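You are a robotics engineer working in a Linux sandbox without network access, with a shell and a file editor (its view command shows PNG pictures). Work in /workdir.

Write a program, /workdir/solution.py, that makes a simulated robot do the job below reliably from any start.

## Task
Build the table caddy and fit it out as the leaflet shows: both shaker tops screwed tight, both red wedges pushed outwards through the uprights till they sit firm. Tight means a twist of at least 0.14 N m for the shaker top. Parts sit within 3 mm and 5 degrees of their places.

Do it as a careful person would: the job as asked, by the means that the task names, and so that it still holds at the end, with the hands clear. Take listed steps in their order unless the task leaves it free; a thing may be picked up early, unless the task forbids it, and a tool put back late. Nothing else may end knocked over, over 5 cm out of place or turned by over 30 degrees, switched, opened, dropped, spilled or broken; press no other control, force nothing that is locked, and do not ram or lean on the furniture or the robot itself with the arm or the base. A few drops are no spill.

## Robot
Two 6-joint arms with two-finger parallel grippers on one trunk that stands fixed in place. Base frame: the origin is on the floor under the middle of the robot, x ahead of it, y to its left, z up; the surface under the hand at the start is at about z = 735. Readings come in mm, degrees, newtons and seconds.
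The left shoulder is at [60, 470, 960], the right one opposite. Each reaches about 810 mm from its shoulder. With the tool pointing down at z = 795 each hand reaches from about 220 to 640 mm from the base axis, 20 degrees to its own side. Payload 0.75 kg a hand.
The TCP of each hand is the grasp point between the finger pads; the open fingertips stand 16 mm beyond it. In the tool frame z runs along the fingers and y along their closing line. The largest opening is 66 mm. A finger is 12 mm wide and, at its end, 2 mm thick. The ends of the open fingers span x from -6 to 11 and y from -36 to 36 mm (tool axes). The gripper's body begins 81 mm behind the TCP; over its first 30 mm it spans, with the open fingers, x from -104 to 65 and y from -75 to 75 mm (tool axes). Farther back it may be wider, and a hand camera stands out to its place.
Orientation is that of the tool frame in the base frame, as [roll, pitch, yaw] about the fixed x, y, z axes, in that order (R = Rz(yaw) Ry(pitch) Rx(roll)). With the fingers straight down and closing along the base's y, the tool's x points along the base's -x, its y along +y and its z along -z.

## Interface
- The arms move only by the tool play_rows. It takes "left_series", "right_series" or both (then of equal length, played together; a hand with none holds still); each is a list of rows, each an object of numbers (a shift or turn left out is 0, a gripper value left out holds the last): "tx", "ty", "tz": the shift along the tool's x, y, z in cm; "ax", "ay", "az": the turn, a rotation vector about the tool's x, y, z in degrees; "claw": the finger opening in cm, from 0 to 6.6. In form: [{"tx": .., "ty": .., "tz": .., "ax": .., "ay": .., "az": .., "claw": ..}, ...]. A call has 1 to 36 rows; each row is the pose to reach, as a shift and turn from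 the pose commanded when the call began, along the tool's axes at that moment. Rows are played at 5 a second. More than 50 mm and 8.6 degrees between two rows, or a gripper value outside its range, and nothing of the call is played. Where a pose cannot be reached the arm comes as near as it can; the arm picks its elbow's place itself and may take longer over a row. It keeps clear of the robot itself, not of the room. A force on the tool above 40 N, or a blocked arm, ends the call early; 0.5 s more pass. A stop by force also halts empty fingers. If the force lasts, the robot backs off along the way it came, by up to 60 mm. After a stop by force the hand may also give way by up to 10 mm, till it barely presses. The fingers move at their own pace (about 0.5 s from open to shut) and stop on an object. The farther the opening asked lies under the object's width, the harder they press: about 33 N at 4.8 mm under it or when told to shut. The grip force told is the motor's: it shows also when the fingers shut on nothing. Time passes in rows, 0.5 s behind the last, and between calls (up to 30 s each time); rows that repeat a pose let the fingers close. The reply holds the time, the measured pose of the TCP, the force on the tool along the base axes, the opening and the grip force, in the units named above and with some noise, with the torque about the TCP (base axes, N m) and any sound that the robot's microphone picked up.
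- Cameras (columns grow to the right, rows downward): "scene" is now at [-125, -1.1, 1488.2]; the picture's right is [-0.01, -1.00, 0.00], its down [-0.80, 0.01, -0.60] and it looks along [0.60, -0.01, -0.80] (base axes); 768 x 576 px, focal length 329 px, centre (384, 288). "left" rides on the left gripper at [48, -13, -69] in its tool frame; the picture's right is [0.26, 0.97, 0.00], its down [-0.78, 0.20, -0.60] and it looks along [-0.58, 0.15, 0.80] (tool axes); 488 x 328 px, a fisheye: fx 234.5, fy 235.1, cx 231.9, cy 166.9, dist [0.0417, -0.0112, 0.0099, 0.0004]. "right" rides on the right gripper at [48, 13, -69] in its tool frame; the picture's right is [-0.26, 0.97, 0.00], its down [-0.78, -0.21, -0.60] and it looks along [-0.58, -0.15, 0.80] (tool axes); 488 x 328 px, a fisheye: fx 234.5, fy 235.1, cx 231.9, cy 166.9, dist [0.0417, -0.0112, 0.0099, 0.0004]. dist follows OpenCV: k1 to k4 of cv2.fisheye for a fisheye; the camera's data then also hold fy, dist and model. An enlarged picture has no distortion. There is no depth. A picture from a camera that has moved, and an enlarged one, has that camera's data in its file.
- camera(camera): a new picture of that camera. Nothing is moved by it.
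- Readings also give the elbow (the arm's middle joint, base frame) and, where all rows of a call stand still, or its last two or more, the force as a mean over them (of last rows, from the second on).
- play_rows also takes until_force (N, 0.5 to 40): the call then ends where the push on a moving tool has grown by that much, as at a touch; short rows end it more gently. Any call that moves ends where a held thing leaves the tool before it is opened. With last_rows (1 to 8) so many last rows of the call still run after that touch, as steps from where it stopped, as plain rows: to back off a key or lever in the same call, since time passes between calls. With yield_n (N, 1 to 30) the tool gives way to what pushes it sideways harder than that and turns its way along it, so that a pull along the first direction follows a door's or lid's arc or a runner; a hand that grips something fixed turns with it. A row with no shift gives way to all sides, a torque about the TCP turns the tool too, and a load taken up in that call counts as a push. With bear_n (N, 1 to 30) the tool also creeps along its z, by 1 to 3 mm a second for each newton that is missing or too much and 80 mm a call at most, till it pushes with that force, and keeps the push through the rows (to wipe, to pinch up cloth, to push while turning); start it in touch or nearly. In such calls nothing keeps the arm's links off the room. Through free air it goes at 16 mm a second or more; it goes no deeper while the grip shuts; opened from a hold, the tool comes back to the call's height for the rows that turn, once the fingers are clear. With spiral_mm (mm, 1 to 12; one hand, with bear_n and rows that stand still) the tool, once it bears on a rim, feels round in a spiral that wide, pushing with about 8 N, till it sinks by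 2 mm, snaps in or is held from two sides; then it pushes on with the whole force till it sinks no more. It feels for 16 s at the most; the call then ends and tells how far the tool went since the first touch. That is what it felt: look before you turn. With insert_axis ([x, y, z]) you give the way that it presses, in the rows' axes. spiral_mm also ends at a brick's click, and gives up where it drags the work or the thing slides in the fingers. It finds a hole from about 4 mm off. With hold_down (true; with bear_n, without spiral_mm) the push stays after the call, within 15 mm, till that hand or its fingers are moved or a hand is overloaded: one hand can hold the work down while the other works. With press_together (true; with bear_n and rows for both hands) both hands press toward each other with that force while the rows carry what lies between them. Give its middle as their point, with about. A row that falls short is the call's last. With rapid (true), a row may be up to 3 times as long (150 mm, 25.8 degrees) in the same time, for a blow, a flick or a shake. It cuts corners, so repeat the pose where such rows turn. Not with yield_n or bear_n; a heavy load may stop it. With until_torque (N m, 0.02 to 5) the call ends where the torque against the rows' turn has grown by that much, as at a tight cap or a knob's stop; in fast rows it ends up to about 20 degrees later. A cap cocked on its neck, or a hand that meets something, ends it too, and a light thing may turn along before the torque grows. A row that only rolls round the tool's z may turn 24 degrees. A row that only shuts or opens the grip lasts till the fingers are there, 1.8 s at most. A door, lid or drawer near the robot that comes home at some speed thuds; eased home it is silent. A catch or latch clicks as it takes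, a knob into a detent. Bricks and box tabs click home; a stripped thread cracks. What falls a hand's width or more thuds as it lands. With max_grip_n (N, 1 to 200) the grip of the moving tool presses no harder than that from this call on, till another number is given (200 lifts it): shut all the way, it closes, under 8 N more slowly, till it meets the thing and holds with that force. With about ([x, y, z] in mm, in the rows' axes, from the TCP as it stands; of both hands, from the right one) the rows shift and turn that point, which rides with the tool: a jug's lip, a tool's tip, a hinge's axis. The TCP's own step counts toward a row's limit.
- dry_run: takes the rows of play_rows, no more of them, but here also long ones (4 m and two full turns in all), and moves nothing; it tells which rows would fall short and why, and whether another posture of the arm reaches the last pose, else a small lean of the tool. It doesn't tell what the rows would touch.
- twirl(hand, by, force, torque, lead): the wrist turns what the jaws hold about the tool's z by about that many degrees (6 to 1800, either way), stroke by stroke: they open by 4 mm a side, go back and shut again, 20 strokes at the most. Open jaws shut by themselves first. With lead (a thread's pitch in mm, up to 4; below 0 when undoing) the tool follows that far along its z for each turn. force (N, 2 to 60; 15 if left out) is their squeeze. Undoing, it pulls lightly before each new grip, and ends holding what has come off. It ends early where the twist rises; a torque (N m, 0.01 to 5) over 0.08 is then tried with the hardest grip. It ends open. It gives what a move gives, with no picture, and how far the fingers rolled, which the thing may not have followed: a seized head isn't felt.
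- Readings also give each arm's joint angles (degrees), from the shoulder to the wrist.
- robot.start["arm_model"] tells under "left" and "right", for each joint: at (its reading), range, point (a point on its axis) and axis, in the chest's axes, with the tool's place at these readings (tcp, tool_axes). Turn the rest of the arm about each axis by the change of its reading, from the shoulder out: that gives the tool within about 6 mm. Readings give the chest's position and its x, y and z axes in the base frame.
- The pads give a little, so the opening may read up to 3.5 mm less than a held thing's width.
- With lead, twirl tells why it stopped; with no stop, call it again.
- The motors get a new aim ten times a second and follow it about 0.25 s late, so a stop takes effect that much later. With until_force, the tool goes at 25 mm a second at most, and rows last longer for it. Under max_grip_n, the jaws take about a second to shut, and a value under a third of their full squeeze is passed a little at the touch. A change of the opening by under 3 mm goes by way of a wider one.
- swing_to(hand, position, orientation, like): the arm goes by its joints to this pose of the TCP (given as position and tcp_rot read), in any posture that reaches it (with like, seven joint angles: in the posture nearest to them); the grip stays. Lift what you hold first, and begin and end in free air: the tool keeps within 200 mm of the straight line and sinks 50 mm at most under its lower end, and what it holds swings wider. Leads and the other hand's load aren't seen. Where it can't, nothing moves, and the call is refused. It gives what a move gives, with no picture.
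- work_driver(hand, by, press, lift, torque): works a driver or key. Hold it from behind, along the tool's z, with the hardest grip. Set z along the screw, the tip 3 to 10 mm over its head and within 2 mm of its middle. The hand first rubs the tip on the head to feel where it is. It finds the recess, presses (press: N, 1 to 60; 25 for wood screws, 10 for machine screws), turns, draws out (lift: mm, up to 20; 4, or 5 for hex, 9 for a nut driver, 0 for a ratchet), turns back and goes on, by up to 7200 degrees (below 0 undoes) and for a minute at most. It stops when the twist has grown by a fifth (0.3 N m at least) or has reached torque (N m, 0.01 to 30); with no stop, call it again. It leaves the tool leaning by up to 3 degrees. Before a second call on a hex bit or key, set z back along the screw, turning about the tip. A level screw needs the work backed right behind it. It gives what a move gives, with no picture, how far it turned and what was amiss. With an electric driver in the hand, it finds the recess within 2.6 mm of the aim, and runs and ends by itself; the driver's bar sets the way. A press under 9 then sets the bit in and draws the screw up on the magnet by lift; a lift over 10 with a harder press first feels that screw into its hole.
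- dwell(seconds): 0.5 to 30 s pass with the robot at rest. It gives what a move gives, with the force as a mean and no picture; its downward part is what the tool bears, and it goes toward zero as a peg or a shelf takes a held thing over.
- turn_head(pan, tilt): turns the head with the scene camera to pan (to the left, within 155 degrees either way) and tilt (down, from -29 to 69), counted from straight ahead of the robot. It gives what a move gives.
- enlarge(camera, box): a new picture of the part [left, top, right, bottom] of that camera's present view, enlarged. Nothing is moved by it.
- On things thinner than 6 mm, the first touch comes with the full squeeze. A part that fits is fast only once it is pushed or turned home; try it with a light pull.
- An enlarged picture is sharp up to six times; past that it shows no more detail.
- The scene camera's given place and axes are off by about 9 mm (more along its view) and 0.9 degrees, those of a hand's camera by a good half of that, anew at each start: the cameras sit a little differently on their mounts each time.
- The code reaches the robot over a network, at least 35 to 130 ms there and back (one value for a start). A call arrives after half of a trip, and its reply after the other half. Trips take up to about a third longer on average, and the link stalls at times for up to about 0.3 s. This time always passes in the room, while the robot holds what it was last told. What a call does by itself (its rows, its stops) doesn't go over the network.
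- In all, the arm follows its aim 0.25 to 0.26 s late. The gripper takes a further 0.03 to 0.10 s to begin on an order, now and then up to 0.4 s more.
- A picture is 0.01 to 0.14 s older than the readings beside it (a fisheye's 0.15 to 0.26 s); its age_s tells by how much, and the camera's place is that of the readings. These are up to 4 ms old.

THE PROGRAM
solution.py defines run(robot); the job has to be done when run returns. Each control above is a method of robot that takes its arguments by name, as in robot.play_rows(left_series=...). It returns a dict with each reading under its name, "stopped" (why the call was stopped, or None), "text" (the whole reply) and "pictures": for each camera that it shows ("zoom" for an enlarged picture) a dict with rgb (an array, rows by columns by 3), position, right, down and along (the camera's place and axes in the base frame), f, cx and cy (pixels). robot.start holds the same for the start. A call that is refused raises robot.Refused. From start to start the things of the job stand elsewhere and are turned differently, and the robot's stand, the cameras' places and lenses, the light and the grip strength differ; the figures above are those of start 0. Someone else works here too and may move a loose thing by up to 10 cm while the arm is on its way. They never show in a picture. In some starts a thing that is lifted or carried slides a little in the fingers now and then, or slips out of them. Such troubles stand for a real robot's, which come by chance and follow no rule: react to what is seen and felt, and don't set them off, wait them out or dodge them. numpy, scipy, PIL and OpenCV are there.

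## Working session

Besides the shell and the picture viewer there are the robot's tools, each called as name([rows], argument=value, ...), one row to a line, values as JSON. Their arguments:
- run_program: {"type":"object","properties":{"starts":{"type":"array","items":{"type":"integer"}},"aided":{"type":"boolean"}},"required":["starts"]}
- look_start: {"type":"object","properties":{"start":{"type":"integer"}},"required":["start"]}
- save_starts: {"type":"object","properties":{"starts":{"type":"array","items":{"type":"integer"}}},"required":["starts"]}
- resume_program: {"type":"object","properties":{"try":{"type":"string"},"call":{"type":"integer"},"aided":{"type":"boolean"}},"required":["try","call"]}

Start 0 reads:
t: 0.0
left_position: [345.5, 67.3, 1035.4]
left_tcp_rot: [179.2, -0.7, 179.8]
left_ft_force: [0.6, -0.8, 0.5]
left_ft_torque: [-0.02, 0.0, -0.01]
left_gripper_width: 66.0
left_grasp_force: 0.0
left_joint angles: [54.6, 29.8, 0.0, 51.7, 0.1, 99.6, 54.3]
left_elbow: [176.0, 306.1, 1190.9]
right_position: [345.0, -235.2, 1093.9]
right_tcp_rot: [-179.6, -0.5, -179.9]
right_ft_force: [0.8, 0.4, -0.2]
right_ft_torque: [-0.01, 0.01, -0.02]
right_gripper_width: 66.0
right_grasp_force: 0.0
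right_joint angles: [39.5, 2.7, 0.0, 80.3, 0.0, 97.7, 39.4]
right_elbow: [117.0, -423.0, 1257.0]
chest position: [0.2, -0.0, 960.0]
chest axes: [[1.0, 0.0004, 0.0], [-0.0004, 1.0, 0.0], [0.0, 0.0, 1.0]]
head pan, tilt: [-0.8, 52.8]
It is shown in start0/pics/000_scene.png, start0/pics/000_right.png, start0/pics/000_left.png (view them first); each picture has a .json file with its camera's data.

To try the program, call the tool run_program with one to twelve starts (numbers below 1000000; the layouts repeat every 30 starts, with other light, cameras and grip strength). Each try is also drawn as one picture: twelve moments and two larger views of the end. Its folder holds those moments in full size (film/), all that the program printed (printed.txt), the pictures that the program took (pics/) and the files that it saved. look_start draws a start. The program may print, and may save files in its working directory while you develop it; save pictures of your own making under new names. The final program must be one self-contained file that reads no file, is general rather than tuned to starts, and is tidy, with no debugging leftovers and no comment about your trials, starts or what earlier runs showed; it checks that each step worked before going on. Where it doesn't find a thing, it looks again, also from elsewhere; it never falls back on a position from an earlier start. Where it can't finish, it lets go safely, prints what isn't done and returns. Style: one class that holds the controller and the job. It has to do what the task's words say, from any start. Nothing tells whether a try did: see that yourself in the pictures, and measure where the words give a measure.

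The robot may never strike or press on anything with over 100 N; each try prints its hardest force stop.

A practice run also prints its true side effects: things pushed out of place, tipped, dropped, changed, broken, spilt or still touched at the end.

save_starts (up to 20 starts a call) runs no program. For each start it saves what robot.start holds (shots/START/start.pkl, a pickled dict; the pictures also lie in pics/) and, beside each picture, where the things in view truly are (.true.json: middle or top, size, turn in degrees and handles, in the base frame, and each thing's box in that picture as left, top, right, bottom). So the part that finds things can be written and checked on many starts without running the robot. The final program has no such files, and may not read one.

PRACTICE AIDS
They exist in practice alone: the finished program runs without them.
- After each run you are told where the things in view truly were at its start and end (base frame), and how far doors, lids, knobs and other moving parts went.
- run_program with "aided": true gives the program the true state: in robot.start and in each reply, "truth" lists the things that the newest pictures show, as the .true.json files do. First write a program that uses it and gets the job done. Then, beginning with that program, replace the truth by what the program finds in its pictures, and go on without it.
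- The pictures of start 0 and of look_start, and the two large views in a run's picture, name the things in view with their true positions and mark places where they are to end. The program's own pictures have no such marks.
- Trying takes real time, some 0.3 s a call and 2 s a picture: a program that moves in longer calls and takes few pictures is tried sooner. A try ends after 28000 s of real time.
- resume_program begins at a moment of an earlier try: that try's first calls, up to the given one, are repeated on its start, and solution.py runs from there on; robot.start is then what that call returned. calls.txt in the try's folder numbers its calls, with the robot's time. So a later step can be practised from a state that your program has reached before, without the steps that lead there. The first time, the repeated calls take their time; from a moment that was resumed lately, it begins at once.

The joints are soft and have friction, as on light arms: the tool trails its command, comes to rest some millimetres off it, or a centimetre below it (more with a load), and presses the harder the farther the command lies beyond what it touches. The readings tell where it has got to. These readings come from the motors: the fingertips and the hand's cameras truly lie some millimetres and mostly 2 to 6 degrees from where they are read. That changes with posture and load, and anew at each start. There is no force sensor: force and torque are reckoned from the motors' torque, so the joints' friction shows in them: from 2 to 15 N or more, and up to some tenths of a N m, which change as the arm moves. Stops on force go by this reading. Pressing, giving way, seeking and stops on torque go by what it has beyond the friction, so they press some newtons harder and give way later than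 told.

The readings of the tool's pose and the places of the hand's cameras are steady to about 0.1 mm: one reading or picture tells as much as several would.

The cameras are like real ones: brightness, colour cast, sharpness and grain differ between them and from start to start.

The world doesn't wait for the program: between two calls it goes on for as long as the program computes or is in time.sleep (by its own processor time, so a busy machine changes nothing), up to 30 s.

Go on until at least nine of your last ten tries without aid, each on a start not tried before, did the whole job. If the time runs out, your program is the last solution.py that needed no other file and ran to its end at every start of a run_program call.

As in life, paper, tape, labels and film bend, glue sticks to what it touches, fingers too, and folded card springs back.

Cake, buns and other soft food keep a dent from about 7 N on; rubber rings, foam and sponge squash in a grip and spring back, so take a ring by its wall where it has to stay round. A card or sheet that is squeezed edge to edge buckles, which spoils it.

```bash
cd /workdir && ls -laR . | head -50 && cat start0/pics/*.json && nproc && free -g && python3 -c "import cv2, numpy, scipy; print(cv2.__version__, numpy.__version__, scipy.__version__)"
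```

```text
.:
total 16
drwxr-xr-x  4 agent agent 4096 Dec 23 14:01 .
drwxr-xr-x 22 root  root  4096 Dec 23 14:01 ..
drwxr-xr-x  2 agent agent 4096 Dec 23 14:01 pics
drwxr-xr-x  3 agent agent 4096 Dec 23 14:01 start0

./pics:
total 8
drwxr-xr-x 2 agent agent 4096 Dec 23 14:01 .
drwxr-xr-x 4 agent agent 4096 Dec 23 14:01 ..

./start0:
total 12
drwxr-xr-x 3 agent agent 4096 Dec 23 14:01 .
drwxr-xr-x 4 agent agent 4096 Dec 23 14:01 ..
drwxr-xr-x 2 agent agent 4096 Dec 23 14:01 pics

./start0/pics:
total 1236
drwxr-xr-x 2 agent agent   4096 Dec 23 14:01 .
drwxr-xr-x 3 agent agent   4096 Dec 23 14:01 ..
-rw-r--r-- 1 agent agent    270 Jan  1  1970 000_left.json
-rw-r--r-- 1 agent agent 256585 Jan  1  1970 000_left.png
-rw-r--r-- 1 agent agent    274 Jan  1  1970 000_right.json
-rw-r--r-- 1 agent agent 262421 Jan  1  1970 000_right.png
-rw-r--r-- 1 agent agent    197 Jan  1  1970 000_scene.json
-rw-r--r-- 1 agent agent 719918 Jan  1  1970 000_scene.png
{"position": [298.1, 54.1, 1105.1], "right": [-0.2511, 0.9678, 0.0183], "down": [0.7837, 0.1922, 0.5907], "along": [0.5682, 0.1626, -0.8067], "f": 234.5, "cx": 231.9, "cy": 166.9, "fy": 235.1, "dist": [0.0417, -0.0112, 0.0099, 0.0004], "model": "fisheye", "age_s": 0.22}{"position": [296.9, -222.8, 1164.3], "right": [0.2553, 0.9668, -0.0076], "down": [0.7803, -0.2014, 0.592], "along": [0.5709, -0.1571, -0.8058], "f": 234.5, "cx": 231.9, "cy": 166.9, "fy": 235.1, "dist": [0.0417, -0.0112, 0.0099, 0.0004], "model": "fisheye", "age_s": 0.158}{"position": [-125.0, -1.1, 1488.2], "right": [-0.0131, -0.9999, 0.0], "down": [-0.7968, 0.0104, -0.6042], "along": [0.6042, -0.0079, -0.7968], "f": 329.4, "cx": 384.0, "cy": 288.0, "age_s": 0.018}2
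               total        used        free      shared  buff/cache   available
Mem:               3           0           3           0           0           3
Swap:              0           0           0
4.12.0 2.3.5 1.16.1
```

View /workdir/start0/pics/000_scene.png

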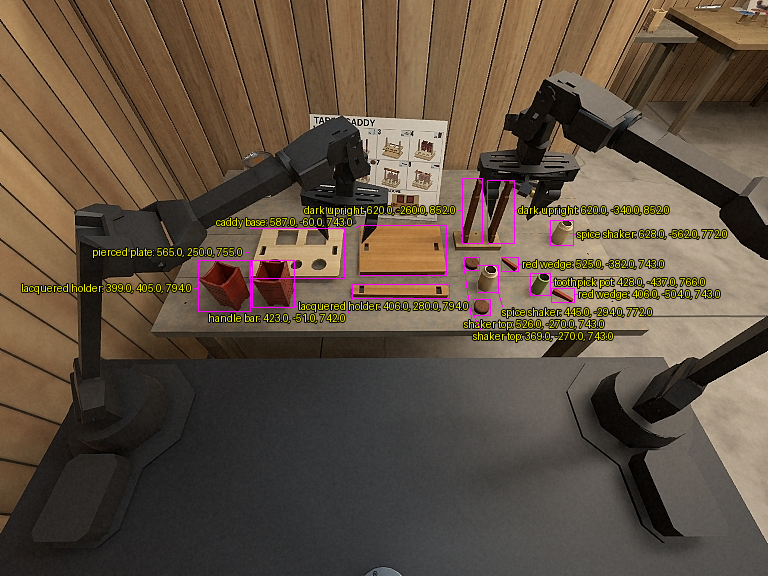

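View /workdir/start0/pics/000_right.png

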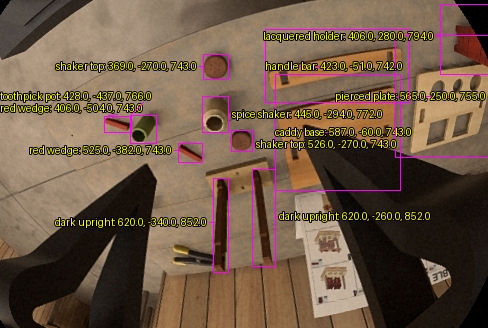

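View /workdir/start0/pics/000_left.png

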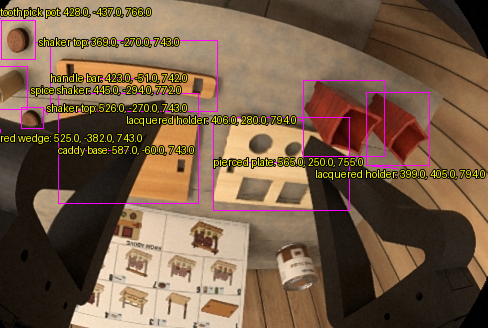

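save_starts(starts=[0,1,2,3,4,5,6,7,8,9,10,11,12,13,14,15,16,17,18,19])

```text
shots/0: start.pkl, pics/000_scene.true.json, pics/000_right.true.json, pics/000_left.true.json
shots/1: start.pkl, pics/000_scene.true.json, pics/000_right.true.json, pics/000_left.true.json
shots/2: start.pkl, pics/000_scene.true.json, pics/000_right.true.json, pics/000_left.true.json
shots/3: start.pkl, pics/000_scene.true.json, pics/000_right.true.json, pics/000_left.true.json
shots/4: start.pkl, pics/000_scene.true.json, pics/000_right.true.json, pics/000_left.true.json
shots/5: start.pkl, pics/000_scene.true.json, pics/000_right.true.json, pics/000_left.true.json
shots/6: start.pkl, pics/000_scene.true.json, pics/000_right.true.json, pics/000_left.true.json
shots/7: start.pkl, pics/000_scene.true.json, pics/000_right.true.json, pics/000_left.true.json
shots/8: start.pkl, pics/000_scene.true.json, pics/000_right.true.json, pics/000_left.true.json
shots/9: start.pkl, pics/000_scene.true.json, pics/000_right.true.json, pics/000_left.true.json
shots/10: start.pkl, pics/000_scene.true.json, pics/000_right.true.json, pics/000_left.true.json
shots/11: start.pkl, pics/000_scene.true.json, pics/000_right.true.json, pics/000_left.true.json
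shots/12: start.pkl, pics/000_scene.true.json, pics/000_right.true.json, pics/000_left.true.json
shots/13: start.pkl, pics/000_scene.true.json, pics/000_right.true.json, pics/000_left.true.json
shots/14: start.pkl, pics/000_scene.true.json, pics/000_right.true.json, pics/000_left.true.json
shots/15: start.pkl, pics/000_scene.true.json, pics/000_right.true.json, pics/000_left.true.json
shots/16: start.pkl, pics/000_scene.true.json, pics/000_right.true.json, pics/000_left.true.json
shots/17: start.pkl, pics/000_scene.true.json, pics/000_right.true.json, pics/000_left.true.json
shots/18: start.pkl, pics/000_scene.true.json, pics/000_right.true.json, pics/000_left.true.json
shots/19: start.pkl, pics/000_scene.true.json, pics/000_right.true.json, pics/000_left.true.json
```

look_start(start=1)

```text
t: 0.0
left_position: [304.2, 179.7, 1069.4]
left_tcp_rot: [179.5, -0.6, 179.9]
left_ft_force: [0.5, -0.2, 0.4]
left_ft_torque: [-0.01, -0.02, 0.0]
left_gripper_width: 65.9
left_grasp_force: 0.0
left_joint angles: [49.9, 4.5, 0.0, 82.7, 0.1, 93.6, 49.7]
left_elbow: [113.1, 407.1, 1254.1]
right_position: [285.0, -45.4, 1066.0]
right_tcp_rot: [-179.2, -0.4, -179.7]
right_ft_force: [-0.2, 0.3, -0.1]
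right_ft_torque: [0.04, 0.02, 0.0]
right_gripper_width: 65.9
right_grasp_force: 0.1
right_joint angles: [62.1, 27.5, 0.0, 49.7, 0.0, 103.8, 61.8]
right_elbow: [150.1, -301.0, 1199.1]
chest position: [0.1, 0.2, 959.9]
chest axes: [[1.0, 0.0, 0.0], [0.0, 1.0, 0.0], [0.0, 0.0, 1.0]]
head pan, tilt: [15.8, 57.5]
pictures: runs/002_start1/pics/000_scene.png, runs/002_start1/pics/000_right.png, runs/002_start1/pics/000_left.png
```

```bash
cd /workdir && ls -R shots/0 runs && cat shots/0/pics/000_scene.true.json && python3 -c "
import pickle
d=pickle.load(open('shots/0/start.pkl','rb'))
for k,v in d.items():
    if k=='pictures':
        for c,p in v.items(): print(c,{a:(b if a!='rgb' else b.shape) for a,b in p.items()})
    else: print(k,repr(v))
"
```

```text
runs:
002_start1

runs/002_start1:
pics

runs/002_start1/pics:
000_left.json
000_left.png
000_right.json
000_right.png
000_scene.json
000_scene.png

shots/0:
pics
start.pkl

shots/0/pics:
000_left.json
000_left.png
000_left.true.json
000_right.json
000_right.png
000_right.true.json
000_scene.json
000_scene.png
000_scene.true.json
{"time_s": 0.0, "things": [{"name": "caddy base", "centre": [587.0, -60.0, 743.0], "size": [256.0, 200.0, 16.0], "yaw": -90.0, "tilt": 0, "foot_top_z": [735.0, 751.0], "box": [359, 225, 446, 275]}, {"name": "pierced plate", "centre": [565.0, 250.0, 755.0], "size": [256.0, 200.0, 8.0], "yaw": -90.0, "tilt": 0, "foot_top_z": [751.0, 759.0], "box": [249, 228, 344, 278]}, {"name": "handle bar", "centre": [423.0, -51.0, 742.0], "size": [270.0, 36.0, 14.0], "yaw": -91.0, "tilt": 0, "foot_top_z": [735.0, 749.0], "box": [352, 284, 449, 298]}, {"name": "dark upright", "centre": [620.0, -260.0, 852.0], "size": [12.0, 44.0, 228.0], "yaw": -90.0, "tilt": 0, "foot_top_z": [738.0, 966.0], "box": [462, 178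, 482, 243]}, {"name": "red wedge", "centre": [525.0, -382.0, 743.0], "size": [56.0, 10.0, 17.0], "yaw": 33.0, "tilt": 0, "foot_top_z": [735.0, 752.0], "box": [501, 257, 518, 271]}, {"name": "lacquered holder", "centre": [406.0, 280.0, 794.0], "size": [70.0, 70.0, 118.0], "yaw": 86.0, "tilt": 0, "foot_top_z": [735.0, 853.0], "box": [252, 260, 294, 307]}, {"name": "spice shaker", "centre": [628.0, -562.0, 772.0], "size": [42.0, 42.0, 74.0], "yaw": -108.0, "tilt": 0, "foot_top_z": [735.0, 809.0], "box": [550, 220, 573, 245]}, {"name": "dark upright", "centre": [620.0, -340.0, 852.0], "size": [12.0, 44.0, 228.0], "yaw": -90.0, "tilt": 0, "foot_top_z": [738.0, 966.0], "box": [487, 180, 514, 243]}, {"name": "red wedge", "centre": [406.0, -504.0, 743.0], "size": [56.0, 10.0, 17.0], "yaw": -125.0, "tilt": 0, "foot_top_z": [735.0, 752.0], "box": [551, 288, 574, 302]}, {"name": "lacquered holder", "centre": [399.0, 405.0, 794.0], "size": [70.0, 70.0, 118.0], "yaw": 159.0, "tilt": 0, "foot_top_z": [735.0, 853.0], "box": [198, 260, 250, 311]}, {"name": "spice shaker", "centre": [445.0, -294.0, 772.0], "size": [42.0, 42.0, 74.0], "yaw": 180.0, "tilt": 0, "foot_top_z": [735.0, 809.0], "box": [477, 265, 498, 292]}, {"name": "toothpick pot", "centre": [428.0, -437.0, 766.0], "size": [32.0, 32.0, 62.0], "yaw": 24.0, "tilt": 0, "foot_top_z": [735.0, 797.0], "box": [530, 273, 550, 295]}, {"name": "shaker top", "centre": [526.0, -270.0, 743.0], "size": [43.0, 43.0, 16.0], "yaw": 98.0, "tilt": 0, "foot_top_z": [735.0, 751.0], "box": [464, 257, 479, 270]}, {"name": "shaker top", "centre": [369.0, -270.0, 743.0], "size": [43.0, 43.0, 16.0], "yaw": -23.0, "tilt": 0, "foot_top_z": [735.0, 751.0], "box": [473, 299, 490, 315]}]}stopped None
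text 't: 0.0\nleft_position: [345.5, 67.3, 1035.4]\nleft_tcp_rot: [179.2, -0.7, 179.8]\nleft_ft_force: [0.6, -0.8, 0.5]\nleft_ft_torque: [-0.02, 0.0, -0.01]\nleft_gripper_width: 66.0\nleft_grasp_force: 0.0\nleft_joint angles: [54.6, 29.8, 0.0, 51.7, 0.1, 99.6, 54.3]\nleft_elbow: [176.0, 306.1, 1190.9]\nright_position: [345.0, -235.2, 1093.9]\nright_tcp_rot: [-179.6, -0.5, -179.9]\nright_ft_force: [0.8, 0.4, -0.2]\nright_ft_torque: [-0.01, 0.01, -0.02]\nright_gripper_width: 66.0\nright_grasp_force: 0.0\nright_joint angles: [39.5, 2.7, 0.0, 80.3, 0.0, 97.7, 39.4]\nright_elbow: [117.0, -423.0, 1257.0]\nchest position: [0.2, -0.0, 960.0]\nchest axes: [[1.0, 0.0004, 0.0], [-0.0004, 1.0, 0.0], [0.0, 0.0, 1.0]]\nhead pan, tilt: [-0.8, 52.8]'
t 0.0
left_position [345.5, 67.3, 1035.4]
left_tcp_rot [179.2, -0.7, 179.8]
left_ft_force [0.6, -0.8, 0.5]
left_ft_torque [-0.02, 0.0, -0.01]
left_gripper_width 66.0
left_grasp_force 0.0
left_joint angles [54.6, 29.8, 0.0, 51.7, 0.1, 99.6, 54.3]
left_elbow [176.0, 306.1, 1190.9]
right_position [345.0, -235.2, 1093.9]
right_tcp_rot [-179.6, -0.5, -179.9]
right_ft_force [0.8, 0.4, -0.2]
right_ft_torque [-0.01, 0.01, -0.02]
right_gripper_width 66.0
right_grasp_force 0.0
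right_joint angles [39.5, 2.7, 0.0, 80.3, 0.0, 97.7, 39.4]
right_elbow [117.0, -423.0, 1257.0]
chest position [0.2, -0.0, 960.0]
chest axes [[1.0, 0.0004, 0.0], [-0.0004, 1.0, 0.0], [0.0, 0.0, 1.0]]
head pan, tilt [-0.8, 52.8]
scene {'position': array([-1.2500e+02, -1.1000e+00,  1.4882e+03]), 'right': array([-0.0131, -0.9999,  0.    ]), 'down': array([-0.7968,  0.0104, -0.6042]), 'along': array([ 0.6042, -0.0079, -0.7968]), 'f': 329.4, 'cx': 384.0, 'cy': 288.0, 'age_s': 0.018, 'rgb': (576, 768, 3)}
right {'position': array([ 296.9, -222.8, 1164.3]), 'right': array([ 0.2553,  0.9668, -0.0076]), 'down': array([ 0.7803, -0.2014,  0.592 ]), 'along': array([ 0.5709, -0.1571, -0.8058]), 'f': 234.5, 'cx': 231.9, 'cy': 166.9, 'fy': 235.1, 'dist': array([ 0.0417, -0.0112,  0.0099,  0.0004]), 'model': 'fisheye', 'age_s': 0.158, 'rgb': (328, 488, 3)}
left {'position': array([ 298.1,   54.1, 1105.1]), 'right': array([-0.2511,  0.9678,  0.0183]), 'down': array([0.7837, 0.1922, 0.5907]), 'along': array([ 0.5682,  0.1626, -0.8067]), 'f': 234.5, 'cx': 231.9, 'cy': 166.9, 'fy': 235.1, 'dist': array([ 0.0417, -0.0112,  0.0099,  0.0004]), 'model': 'fisheye', 'age_s': 0.22, 'rgb': (328, 488, 3)}
arm_model {'left': {'at': [54.62, 29.8, 0.0, 51.65, 0.15, 99.64, 54.33], 'range': [[-175.0, 175.0], [-104.0, 70.0], [0.0, 0.0], [2.0, 178.0], [-175.0, 175.0], [-105.0, 126.0], [-175.0, 175.0]], 'point': [[60.0, 470.0, -48.1], [60.0, 470.0, 0.0], [60.0, 470.0, 0.0], [176.2, 306.3, 230.7], [290.8, 145.1, 260.5], [348.0, 64.4, 275.3], [346.6, 65.9, 170.6]], 'axis': [[0.0, 0.0, -1.0], [0.8153, 0.579, 0.0], [0.0, 0.0, 0.0], [0.8153, 0.579, 0.0], [-0.5726, 0.8063, -0.1486], [0.8155, 0.5787, -0.0026], [0.0132, -0.0141, 0.9998]], 'slides': [False, False, False, False, False, False, False], 'tcp': [345.5, 67.2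, 75.6], 'tool_axes': [[-0.9999, 0.0046, 0.0124], [0.0048, 0.9999, 0.0141], [-0.0124, 0.0141, -0.9998]]}, 'right': {'at': [39.5, 2.66, 0.0, 80.32, 0.0, 97.68, 39.39], 'range': [[-175.0, 175.0], [-104.0, 70.0], [0.0, 0.0], [2.0, 178.0], [-175.0, 175.0], [-105.0, 126.0], [-175.0, 175.0]], 'point': [[60.0, -470.0, -48.0], [60.0, -470.0, 0.0], [60.0, -470.0, 0.0], [116.6, -423.3, 296.9], [269.8, -297.0, 321.3], [346.4, -233.9, 333.6], [345.5, -234.7, 228.8]], 'axis': [[0.0, 0.0, 1.0], [-0.6361, 0.7716, 0.0], [0.0, 0.0, 0.0], [-0.6361, 0.7716, 0.0], [0.7658, 0.6314, 0.1222], [-0.6361, 0.7716, -0.0001], [-0.0089, -0.0074, -0.9999]], 'slides': [False, False, False, False, False, False, False], 'tcp': [344.7, -235.4, 133.8], 'tool_axes': [[-1.0, -0.0011, 0.0081], [-0.0012, 1.0, -0.0074], [-0.0081, -0.0074, -0.9999]]}}
```

View /workdir/runs/002_start1/pics/000_scene.png

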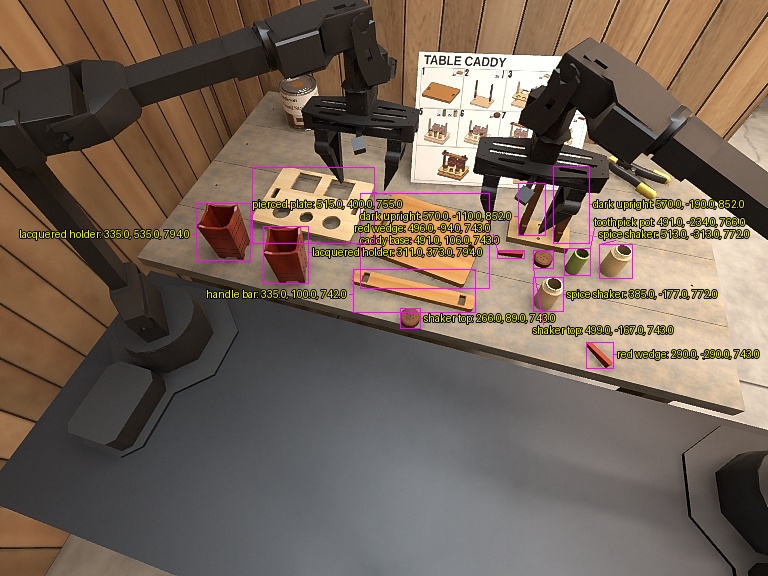

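save_starts(starts=[20,21,22,23,24,25,26,27,28,29])

```text
shots/20: start.pkl, pics/000_scene.true.json, pics/000_right.true.json, pics/000_left.true.json
shots/21: start.pkl, pics/000_scene.true.json, pics/000_right.true.json, pics/000_left.true.json
shots/22: start.pkl, pics/000_scene.true.json, pics/000_right.true.json, pics/000_left.true.json
shots/23: start.pkl, pics/000_scene.true.json, pics/000_right.true.json, pics/000_left.true.json
shots/24: start.pkl, pics/000_scene.true.json, pics/000_right.true.json, pics/000_left.true.json
shots/25: start.pkl, pics/000_scene.true.json, pics/000_right.true.json, pics/000_left.true.json
shots/26: start.pkl, pics/000_scene.true.json, pics/000_right.true.json, pics/000_left.true.json
shots/27: start.pkl, pics/000_scene.true.json, pics/000_right.true.json, pics/000_left.true.json
shots/28: start.pkl, pics/000_scene.true.json, pics/000_right.true.json, pics/000_left.true.json
shots/29: start.pkl, pics/000_scene.true.json, pics/000_right.true.json, pics/000_left.true.json
```

```bash
cd /workdir && cat > tab.py <<'E'
import pickle,json,numpy as np
for s in range(30):
    d=pickle.load(open(f'shots/{s}/start.pkl','rb'))
    th={}
    for c in ['scene','left','right']:
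        for t in json.load(open(f'shots/{s}/pics/000_{c}.true.json'))['things']:
            th[(t['name'],tuple(t['centre']))]=t
    p=d['pictures']['scene']
    print('==',s,'cam',p['position'],p['f'],p['rgb'].shape,d['head pan, tilt'],'L',d['left_position'],'R',d['right_position'],'chest',d['chest position'], d['pictures']['left']['f'], d['pictures']['left']['cx'])
    for k in sorted(th):
        t=th[k]; print('   ',t['name'].ljust(18),t['centre'],t['size'],t['yaw'],t['tilt'],t['foot_top_z'],{a:b for a,b in t.items() if a not in('name','centre','size','yaw','tilt','foot_top_z','box')} or '')
E
python3 tab.py > tab.txt; grep == tab.txt; head -64 tab.txt
```

```text
== 0 cam [-1.2500e+02 -1.1000e+00  1.4882e+03] 329.4 (576, 768, 3) [-0.8, 52.8] L [345.5, 67.3, 1035.4] R [345.0, -235.2, 1093.9] chest [0.2, -0.0, 960.0] 234.5 231.9
== 1 cam [-133.6   20.7 1481.7] 394.6 (576, 768, 3) [15.8, 57.5] L [304.2, 179.7, 1069.4] R [285.0, -45.4, 1066.0] chest [0.1, 0.2, 959.9] 234.5 231.9
== 2 cam [-120.8    2.3 1493.7] 363.9 (576, 768, 3) [1.5, 49.1] L [337.2, 103.5, 975.2] R [351.9, -295.8, 1025.7] chest [-0.0, 0.2, 960.0] 234.5 231.9
== 3 cam [-130.9   -6.4 1481.8] 341.2 (576, 768, 3) [-4.8, 57.5] L [287.5, 17.2, 1036.2] R [368.7, -303.1, 1002.6] chest [0.0, -0.2, 960.0] 234.5 231.9
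== 4 cam [-118.1   -8.  1498.2] 317.2 (576, 768, 3) [-5.1, 46.1] L [349.2, 43.1, 1020.2] R [335.7, -248.4, 1070.9] chest [-0.1, 0.1, 960.0] 234.5 231.9
== 5 cam [-113.8  -14.  1506.9] 296.4 (576, 768, 3) [-8.5, 40.7] L [285.0, 42.9, 1054.4] R [274.7, -764.1, 1088.8] chest [0.1, 0.1, 960.0] 234.5 231.9
== 6 cam [-117.8   -7.1 1498.4] 356.4 (576, 768, 3) [-4.5, 46.0] L [350.3, 30.2, 1012.8] R [378.6, -339.9, 1004.6] chest [-0.1, 0.1, 960.0] 234.5 231.9
== 7 cam [-136.4   17.  1478.1] 351.0 (576, 768, 3) [13.6, 60.3] L [338.9, 98.1, 1003.9] R [317.6, -154.5, 1068.2] chest [-0.1, -0.3, 960.0] 234.5 231.9
== 8 cam [-115.6   -6.6 1502.1] 363.4 (576, 768, 3) [-4.1, 43.6] L [341.0, 90.3, 1023.7] R [300.2, -186.6, 1086.1] chest [0.0, -0.0, 959.9] 234.5 231.9
== 9 cam [-115.3    0.  1502.2] 378.6 (576, 768, 3) [0.0, 43.6] L [341.9, 83.0, 974.7] R [334.0, -251.3, 1106.2] chest [-0.1, -0.0, 960.0] 234.5 231.9
== 10 cam [-127.2    4.1 1485.7] 394.3 (576, 768, 3) [2.9, 54.6] L [338.7, 98.3, 1025.2] R [457.2, -327.1, 1020.9] chest [0.0, -0.1, 959.8] 234.5 231.9
== 11 cam [-116.7   -2.8 1500. ] 346.7 (576, 768, 3) [-1.8, 45.0] L [287.1, 28.4, 1050.2] R [409.1, -315.5, 1070.8] chest [-0.1, -0.1, 960.1] 234.5 231.9
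== 12 cam [-1.1470e+02  1.2000e+00  1.5033e+03] 377.5 (576, 768, 3) [0.7, 42.9] L [349.6, 40.6, 1004.2] R [376.6, -339.1, 1072.2] chest [-0.0, -0.0, 959.9] 234.5 231.9
== 13 cam [-128.1    3.5 1484.6] 393.6 (576, 768, 3) [2.5, 55.4] L [349.9, 35.6, 974.1] R [427.2, -420.7, 1034.3] chest [-0.0, -0.1, 959.9] 234.5 231.9
== 14 cam [-123.4    5.4 1490.3] 391.6 (576, 768, 3) [3.7, 51.4] L [339.6, 95.6, 1013.1] R [318.7, -151.1, 1059.8] chest [0.1, -0.0, 960.0] 234.5 231.9
== 15 cam [-126.8    6.8 1486.3] 364.0 (576, 768, 3) [4.9, 54.2] L [339.3, 96.7, 1026.3] R [320.8, -147.8, 1048.4] chest [0.0, -0.0, 959.9] 234.5 231.9
== 16 cam [-122.6   -2.5 1491.3] 378.1 (576, 768, 3) [-1.7, 50.7] L [348.5, 49.3, 974.3] R [386.3, -313.0, 1031.3] chest [-0.1, -0.1, 959.9] 234.5 231.9
== 17 cam [-1.2500e+02 -1.4000e+00  1.4882e+03] 307.5 (576, 768, 3) [-1.0, 52.8] L [338.1, 100.6, 998.4] R [362.3, -207.1, 1043.1] chest [0.0, 0.2, 960.2] 234.5 231.9
== 18 cam [-123.5    8.1 1490.6] 372.4 (576, 768, 3) [5.6, 51.2] L [264.2, 117.1, 1071.6] R [314.8, -727.0, 994.8] chest [-0.2, -0.1, 960.1] 234.5 231.9
== 19 cam [-1.1460e+02 -2.0000e-01  1.5035e+03] 301.6 (576, 768, 3) [-0.1, 42.8] L [331.2, 121.7, 1042.2] R [338.7, -98.0, 1022.4] chest [-0.1, -0.0, 960.0] 234.5 231.9
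== 20 cam [-1.186e+02  9.000e-01  1.497e+03] 351.5 (576, 768, 3) [0.6, 46.9] L [343.9, 76.9, 1038.3] R [303.7, -180.6, 1094.5] chest [0.0, -0.1, 959.9] 234.5 231.9
== 21 cam [-111.7   -4.3 1509.1] 309.7 (576, 768, 3) [-2.6, 39.4] L [348.2, 50.3, 974.6] R [400.6, -270.5, 1034.4] chest [-0.1, 0.1, 960.0] 234.5 231.9
== 22 cam [-123.     2.1 1490.7] 382.6 (576, 768, 3) [1.4, 51.1] L [326.1, 137.1, 1057.1] R [319.6, -149.3, 1036.7] chest [-0.2, 0.1, 960.1] 234.5 231.9
== 23 cam [-113.7   -8.6 1506. ] 326.1 (576, 768, 3) [-5.2, 41.3] L [344.7, 72.7, 1010.6] R [372.8, -346.3, 1014.1] chest [0.0, -0.2, 960.1] 234.5 231.9
== 24 cam [-126.2   -7.8 1487.1] 291.1 (576, 768, 3) [-5.5, 53.6] L [351.8, 5.3, 973.4] R [357.1, -297.8, 1030.2] chest [-0.0, 0.0, 960.0] 234.5 231.9
== 25 cam [-117.9  -12.1 1499.3] 312.8 (576, 768, 3) [-7.7, 45.5] L [338.4, 97.1, 974.9] R [366.1, -200.2, 1033.3] chest [0.0, 0.0, 959.8] 234.5 231.9
== 26 cam [-117.1    2.5 1499.3] 397.9 (576, 768, 3) [1.6, 45.4] L [273.2, 93.8, 1077.4] R [373.7, -184.6, 1011.2] chest [0.2, -0.0, 959.9] 234.5 231.9
== 27 cam [-133.6    7.5 1479.1] 316.6 (576, 768, 3) [5.8, 59.5] L [267.6, 110.3, 1068.5] R [321.4, -145.1, 1054.0] chest [0.1, -0.1, 960.0] 234.5 231.9
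== 28 cam [-127.3    4.4 1485.5] 347.3 (576, 768, 3) [3.2, 54.7] L [287.0, 24.7, 1034.2] R [337.9, -245.5, 1104.0] chest [-0.1, 0.1, 960.1] 234.5 231.9
== 29 cam [-118.1    4.1 1497.8] 351.2 (576, 768, 3) [2.6, 46.4] L [339.3, 94.9, 1022.4] R [304.8, -178.2, 1095.3] chest [0.1, -0.1, 960.0] 234.5 231.9
== 0 cam [-1.2500e+02 -1.1000e+00  1.4882e+03] 329.4 (576, 768, 3) [-0.8, 52.8] L [345.5, 67.3, 1035.4] R [345.0, -235.2, 1093.9] chest [0.2, -0.0, 960.0] 234.5 231.9
    caddy base         [587.0, -60.0, 743.0] [256.0, 200.0, 16.0] -90.0 0 [735.0, 751.0] 
    dark upright       [620.0, -340.0, 852.0] [12.0, 44.0, 228.0] -90.0 0 [738.0, 966.0] 
    dark upright       [620.0, -260.0, 852.0] [12.0, 44.0, 228.0] -90.0 0 [738.0, 966.0] 
    handle bar         [423.0, -51.0, 742.0] [270.0, 36.0, 14.0] -91.0 0 [735.0, 749.0] 
    lacquered holder   [399.0, 405.0, 794.0] [70.0, 70.0, 118.0] 159.0 0 [735.0, 853.0] 
    lacquered holder   [406.0, 280.0, 794.0] [70.0, 70.0, 118.0] 86.0 0 [735.0, 853.0] 
    pierced plate      [565.0, 250.0, 755.0] [256.0, 200.0, 8.0] -90.0 0 [751.0, 759.0] 
    red wedge          [406.0, -504.0, 743.0] [56.0, 10.0, 17.0] -125.0 0 [735.0, 752.0] 
    red wedge          [525.0, -382.0, 743.0] [56.0, 10.0, 17.0] 33.0 0 [735.0, 752.0] 
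    shaker top         [369.0, -270.0, 743.0] [43.0, 43.0, 16.0] -23.0 0 [735.0, 751.0] 
    shaker top         [526.0, -270.0, 743.0] [43.0, 43.0, 16.0] 98.0 0 [735.0, 751.0] 
    spice shaker       [445.0, -294.0, 772.0] [42.0, 42.0, 74.0] 180.0 0 [735.0, 809.0] 
    spice shaker       [628.0, -562.0, 772.0] [42.0, 42.0, 74.0] -108.0 0 [735.0, 809.0] 
    toothpick pot      [428.0, -437.0, 766.0] [32.0, 32.0, 62.0] 24.0 0 [735.0, 797.0] 
== 1 cam [-133.6   20.7 1481.7] 394.6 (576, 768, 3) [15.8, 57.5] L [304.2, 179.7, 1069.4] R [285.0, -45.4, 1066.0] chest [0.1, 0.2, 959.9] 234.5 231.9
    caddy base         [491.0, 106.0, 743.0] [256.0, 200.0, 16.0] -99.0 0 [735.0, 751.0] 
    dark upright       [570.0, -190.0, 852.0] [12.0, 44.0, 228.0] -90.0 0 [738.0, 966.0] 
    dark upright       [570.0, -110.0, 852.0] [12.0, 44.0, 228.0] -90.0 0 [738.0, 966.0] 
    handle bar         [335.0, 100.0, 742.0] [270.0, 36.0, 14.0] -90.0 0 [735.0, 749.0] 
    lacquered holder   [311.0, 373.0, 794.0] [70.0, 70.0, 118.0] -163.0 0 [735.0, 853.0] 
    lacquered holder   [335.0, 535.0, 794.0] [70.0, 70.0, 118.0] -79.0 0 [735.0, 853.0] 
    pierced plate      [515.0, 400.0, 755.0] [256.0, 200.0, 8.0] -90.0 0 [751.0, 759.0] 
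    red wedge          [290.0, -290.0, 743.0] [56.0, 10.0, 17.0] 44.0 0 [735.0, 752.0] 
    red wedge          [496.0, -94.0, 743.0] [56.0, 10.0, 17.0] 96.0 0 [735.0, 752.0] 
    shaker top         [266.0, 89.0, 743.0] [43.0, 43.0, 16.0] -56.0 0 [735.0, 751.0] 
    shaker top         [499.0, -167.0, 743.0] [43.0, 43.0, 16.0] -121.0 0 [735.0, 751.0] 
    spice shaker       [385.0, -177.0, 772.0] [42.0, 42.0, 74.0] 52.0 0 [735.0, 809.0] 
    spice shaker       [513.0, -313.0, 772.0] [42.0, 42.0, 74.0] 61.0 0 [735.0, 809.0] 
    toothpick pot      [491.0, -234.0, 766.0] [32.0, 32.0, 62.0] -168.0 0 [735.0, 797.0] 
== 2 cam [-120.8    2.3 1493.7] 363.9 (576, 768, 3) [1.5, 49.1] L [337.2, 103.5, 975.2] R [351.9, -295.8, 1025.7] chest [-0.0, 0.2, 960.0] 234.5 231.9
    caddy base         [457.0, -4.0, 743.0] [256.0, 200.0, 16.0] -11.0 0 [735.0, 751.0] 
    dark upright       [520.0, -290.0, 852.0] [12.0, 44.0, 228.0] -90.0 0 [738.0, 966.0] 
    dark upright       [520.0, -210.0, 852.0] [12.0, 44.0, 228.0] -90.0 0 [738.0, 966.0] 
    handle bar         [229.0, -36.0, 742.0] [270.0, 36.0, 14.0] 93.0 0 [735.0, 749.0] 
    lacquered holder   [290.0, 257.0, 794.0] [70.0, 70.0, 118.0] -178.0 0 [735.0, 853.0] 
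    lacquered holder   [300.0, 454.0, 794.0] [70.0, 70.0, 118.0] 170.0 0 [735.0, 853.0] 
    pierced plate      [465.0, 300.0, 755.0] [256.0, 200.0, 8.0] -90.0 0 [751.0, 759.0] 
    red wedge          [348.0, -434.0, 743.0] [56.0, 10.0, 17.0] -71.0 0 [735.0, 752.0] 
    red wedge          [539.0, -380.0, 743.0] [56.0, 10.0, 17.0] 153.0 0 [735.0, 752.0] 
    shaker top         [259.0, -461.0, 743.0] [43.0, 43.0, 16.0] 41.0 0 [735.0, 751.0] 
    shaker top         [498.0, -441.0, 743.0] [43.0, 43.0, 16.0] 27.0 0 [735.0, 751.0] 
    spice shaker       [346.0, -327.0, 772.0] [42.0, 42.0, 74.0] -36.0 0 [735.0, 809.0] 
    spice shaker       [616.0, -321.0, 772.0] [42.0, 42.0, 74.0] 138.0 0 [735.0, 809.0] 
    toothpick pot      [329.0, -236.0, 766.0] [32.0, 32.0, 62.0] 45.0 0 [735.0, 797.0] 
== 3 cam [-130.9   -6.4 1481.8] 341.2 (576, 768, 3) [-4.8, 57.5] L [287.5, 17.2, 1036.2] R [368.7, -303.1, 1002.6] chest [0.0, -0.2, 960.0] 234.5 231.9
    caddy base         [526.0, -109.0, 743.0] [256.0, 200.0, 16.0] 13.0 0 [735.0, 751.0] 
    dark upright       [570.0, -390.0, 852.0] [12.0, 44.0, 228.0] -90.0 0 [738.0, 966.0] 
    dark upright       [570.0, -310.0, 852.0] [12.0, 44.0, 228.0] -90.0 0 [738.0, 966.0] 
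    handle bar         [337.0, -96.0, 742.0] [270.0, 36.0, 14.0] -89.0 0 [735.0, 749.0] 
    lacquered holder   [323.0, 126.0, 794.0] [70.0, 70.0, 118.0] -86.0 0 [735.0, 853.0] 
    lacquered holder   [325.0, 271.0, 794.0] [70.0, 70.0, 118.0] -87.0 0 [735.0, 853.0] 
    pierced plate      [515.0, 200.0, 755.0] [256.0, 200.0, 8.0] -90.0 0 [751.0, 759.0] 
    red wedge          [324.0, -332.0, 743.0] [56.0, 10.0, 17.0] 42.0 0 [735.0, 752.0] 
    red wedge          [470.0, -370.0, 743.0] [56.0, 10.0, 17.0] 145.0 0 [735.0, 752.0] 
    shaker top         [402.0, -310.0, 743.0] [43.0, 43.0, 16.0] 177.0 0 [735.0, 751.0] 
    shaker top         [487.0, -558.0, 743.0] [43.0, 43.0, 16.0] 119.0 0 [735.0, 751.0] 
    spice shaker       [403.0, -482.0, 772.0] [42.0, 42.0, 74.0] -21.0 0 [735.0, 809.0] 
    spice shaker       [647.0, -301.0, 772.0] [42.0, 42.0, 74.0] -87.0 0 [735.0, 809.0] 
    toothpick pot      [484.0, -282.0, 766.0] [32.0, 32.0, 62.0] -150.0 0 [735.0, 797.0] 
== 4 cam [-118.1   -8.  1498.2] 317.2 (576, 768, 3) [-5.1, 46.1] L [349.2, 43.1, 1020.2] R [335.7, -248.4, 1070.9] chest [-0.1, 0.1, 960.0] 234.5 231.9
    caddy base         [533.0, -81.0, 743.0] [256.0, 200.0, 16.0] 84.0 0 [735.0, 751.0] 
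    dark upright       [570.0, -340.0, 852.0] [12.0, 44.0, 228.0] -90.0 0 [738.0, 966.0] 
    dark upright       [570.0, -260.0, 852.0] [12.0, 44.0, 228.0] -90.0 0 [738.0, 966.0] 
```

```bash
cd /workdir && python3 -c "
import pickle,cv2,numpy as np
for k in range(2):
    ims=[pickle.load(open(f'shots/{s}/start.pkl','rb'))['pictures']['scene']['rgb'] for s in range(k*15,k*15+15)]
    ims=[cv2.resize(i,(512,384),interpolation=cv2.INTER_AREA) for i in ims]
    ims.append(ims[0]*0)
    g=np.vstack([np.hstack(ims[r*4:r*4+4]) for r in range(4)])
    cv2.imwrite(f'pics/all{k}.png',g[:,:,::-1])
"
```

```text
(no output)
```

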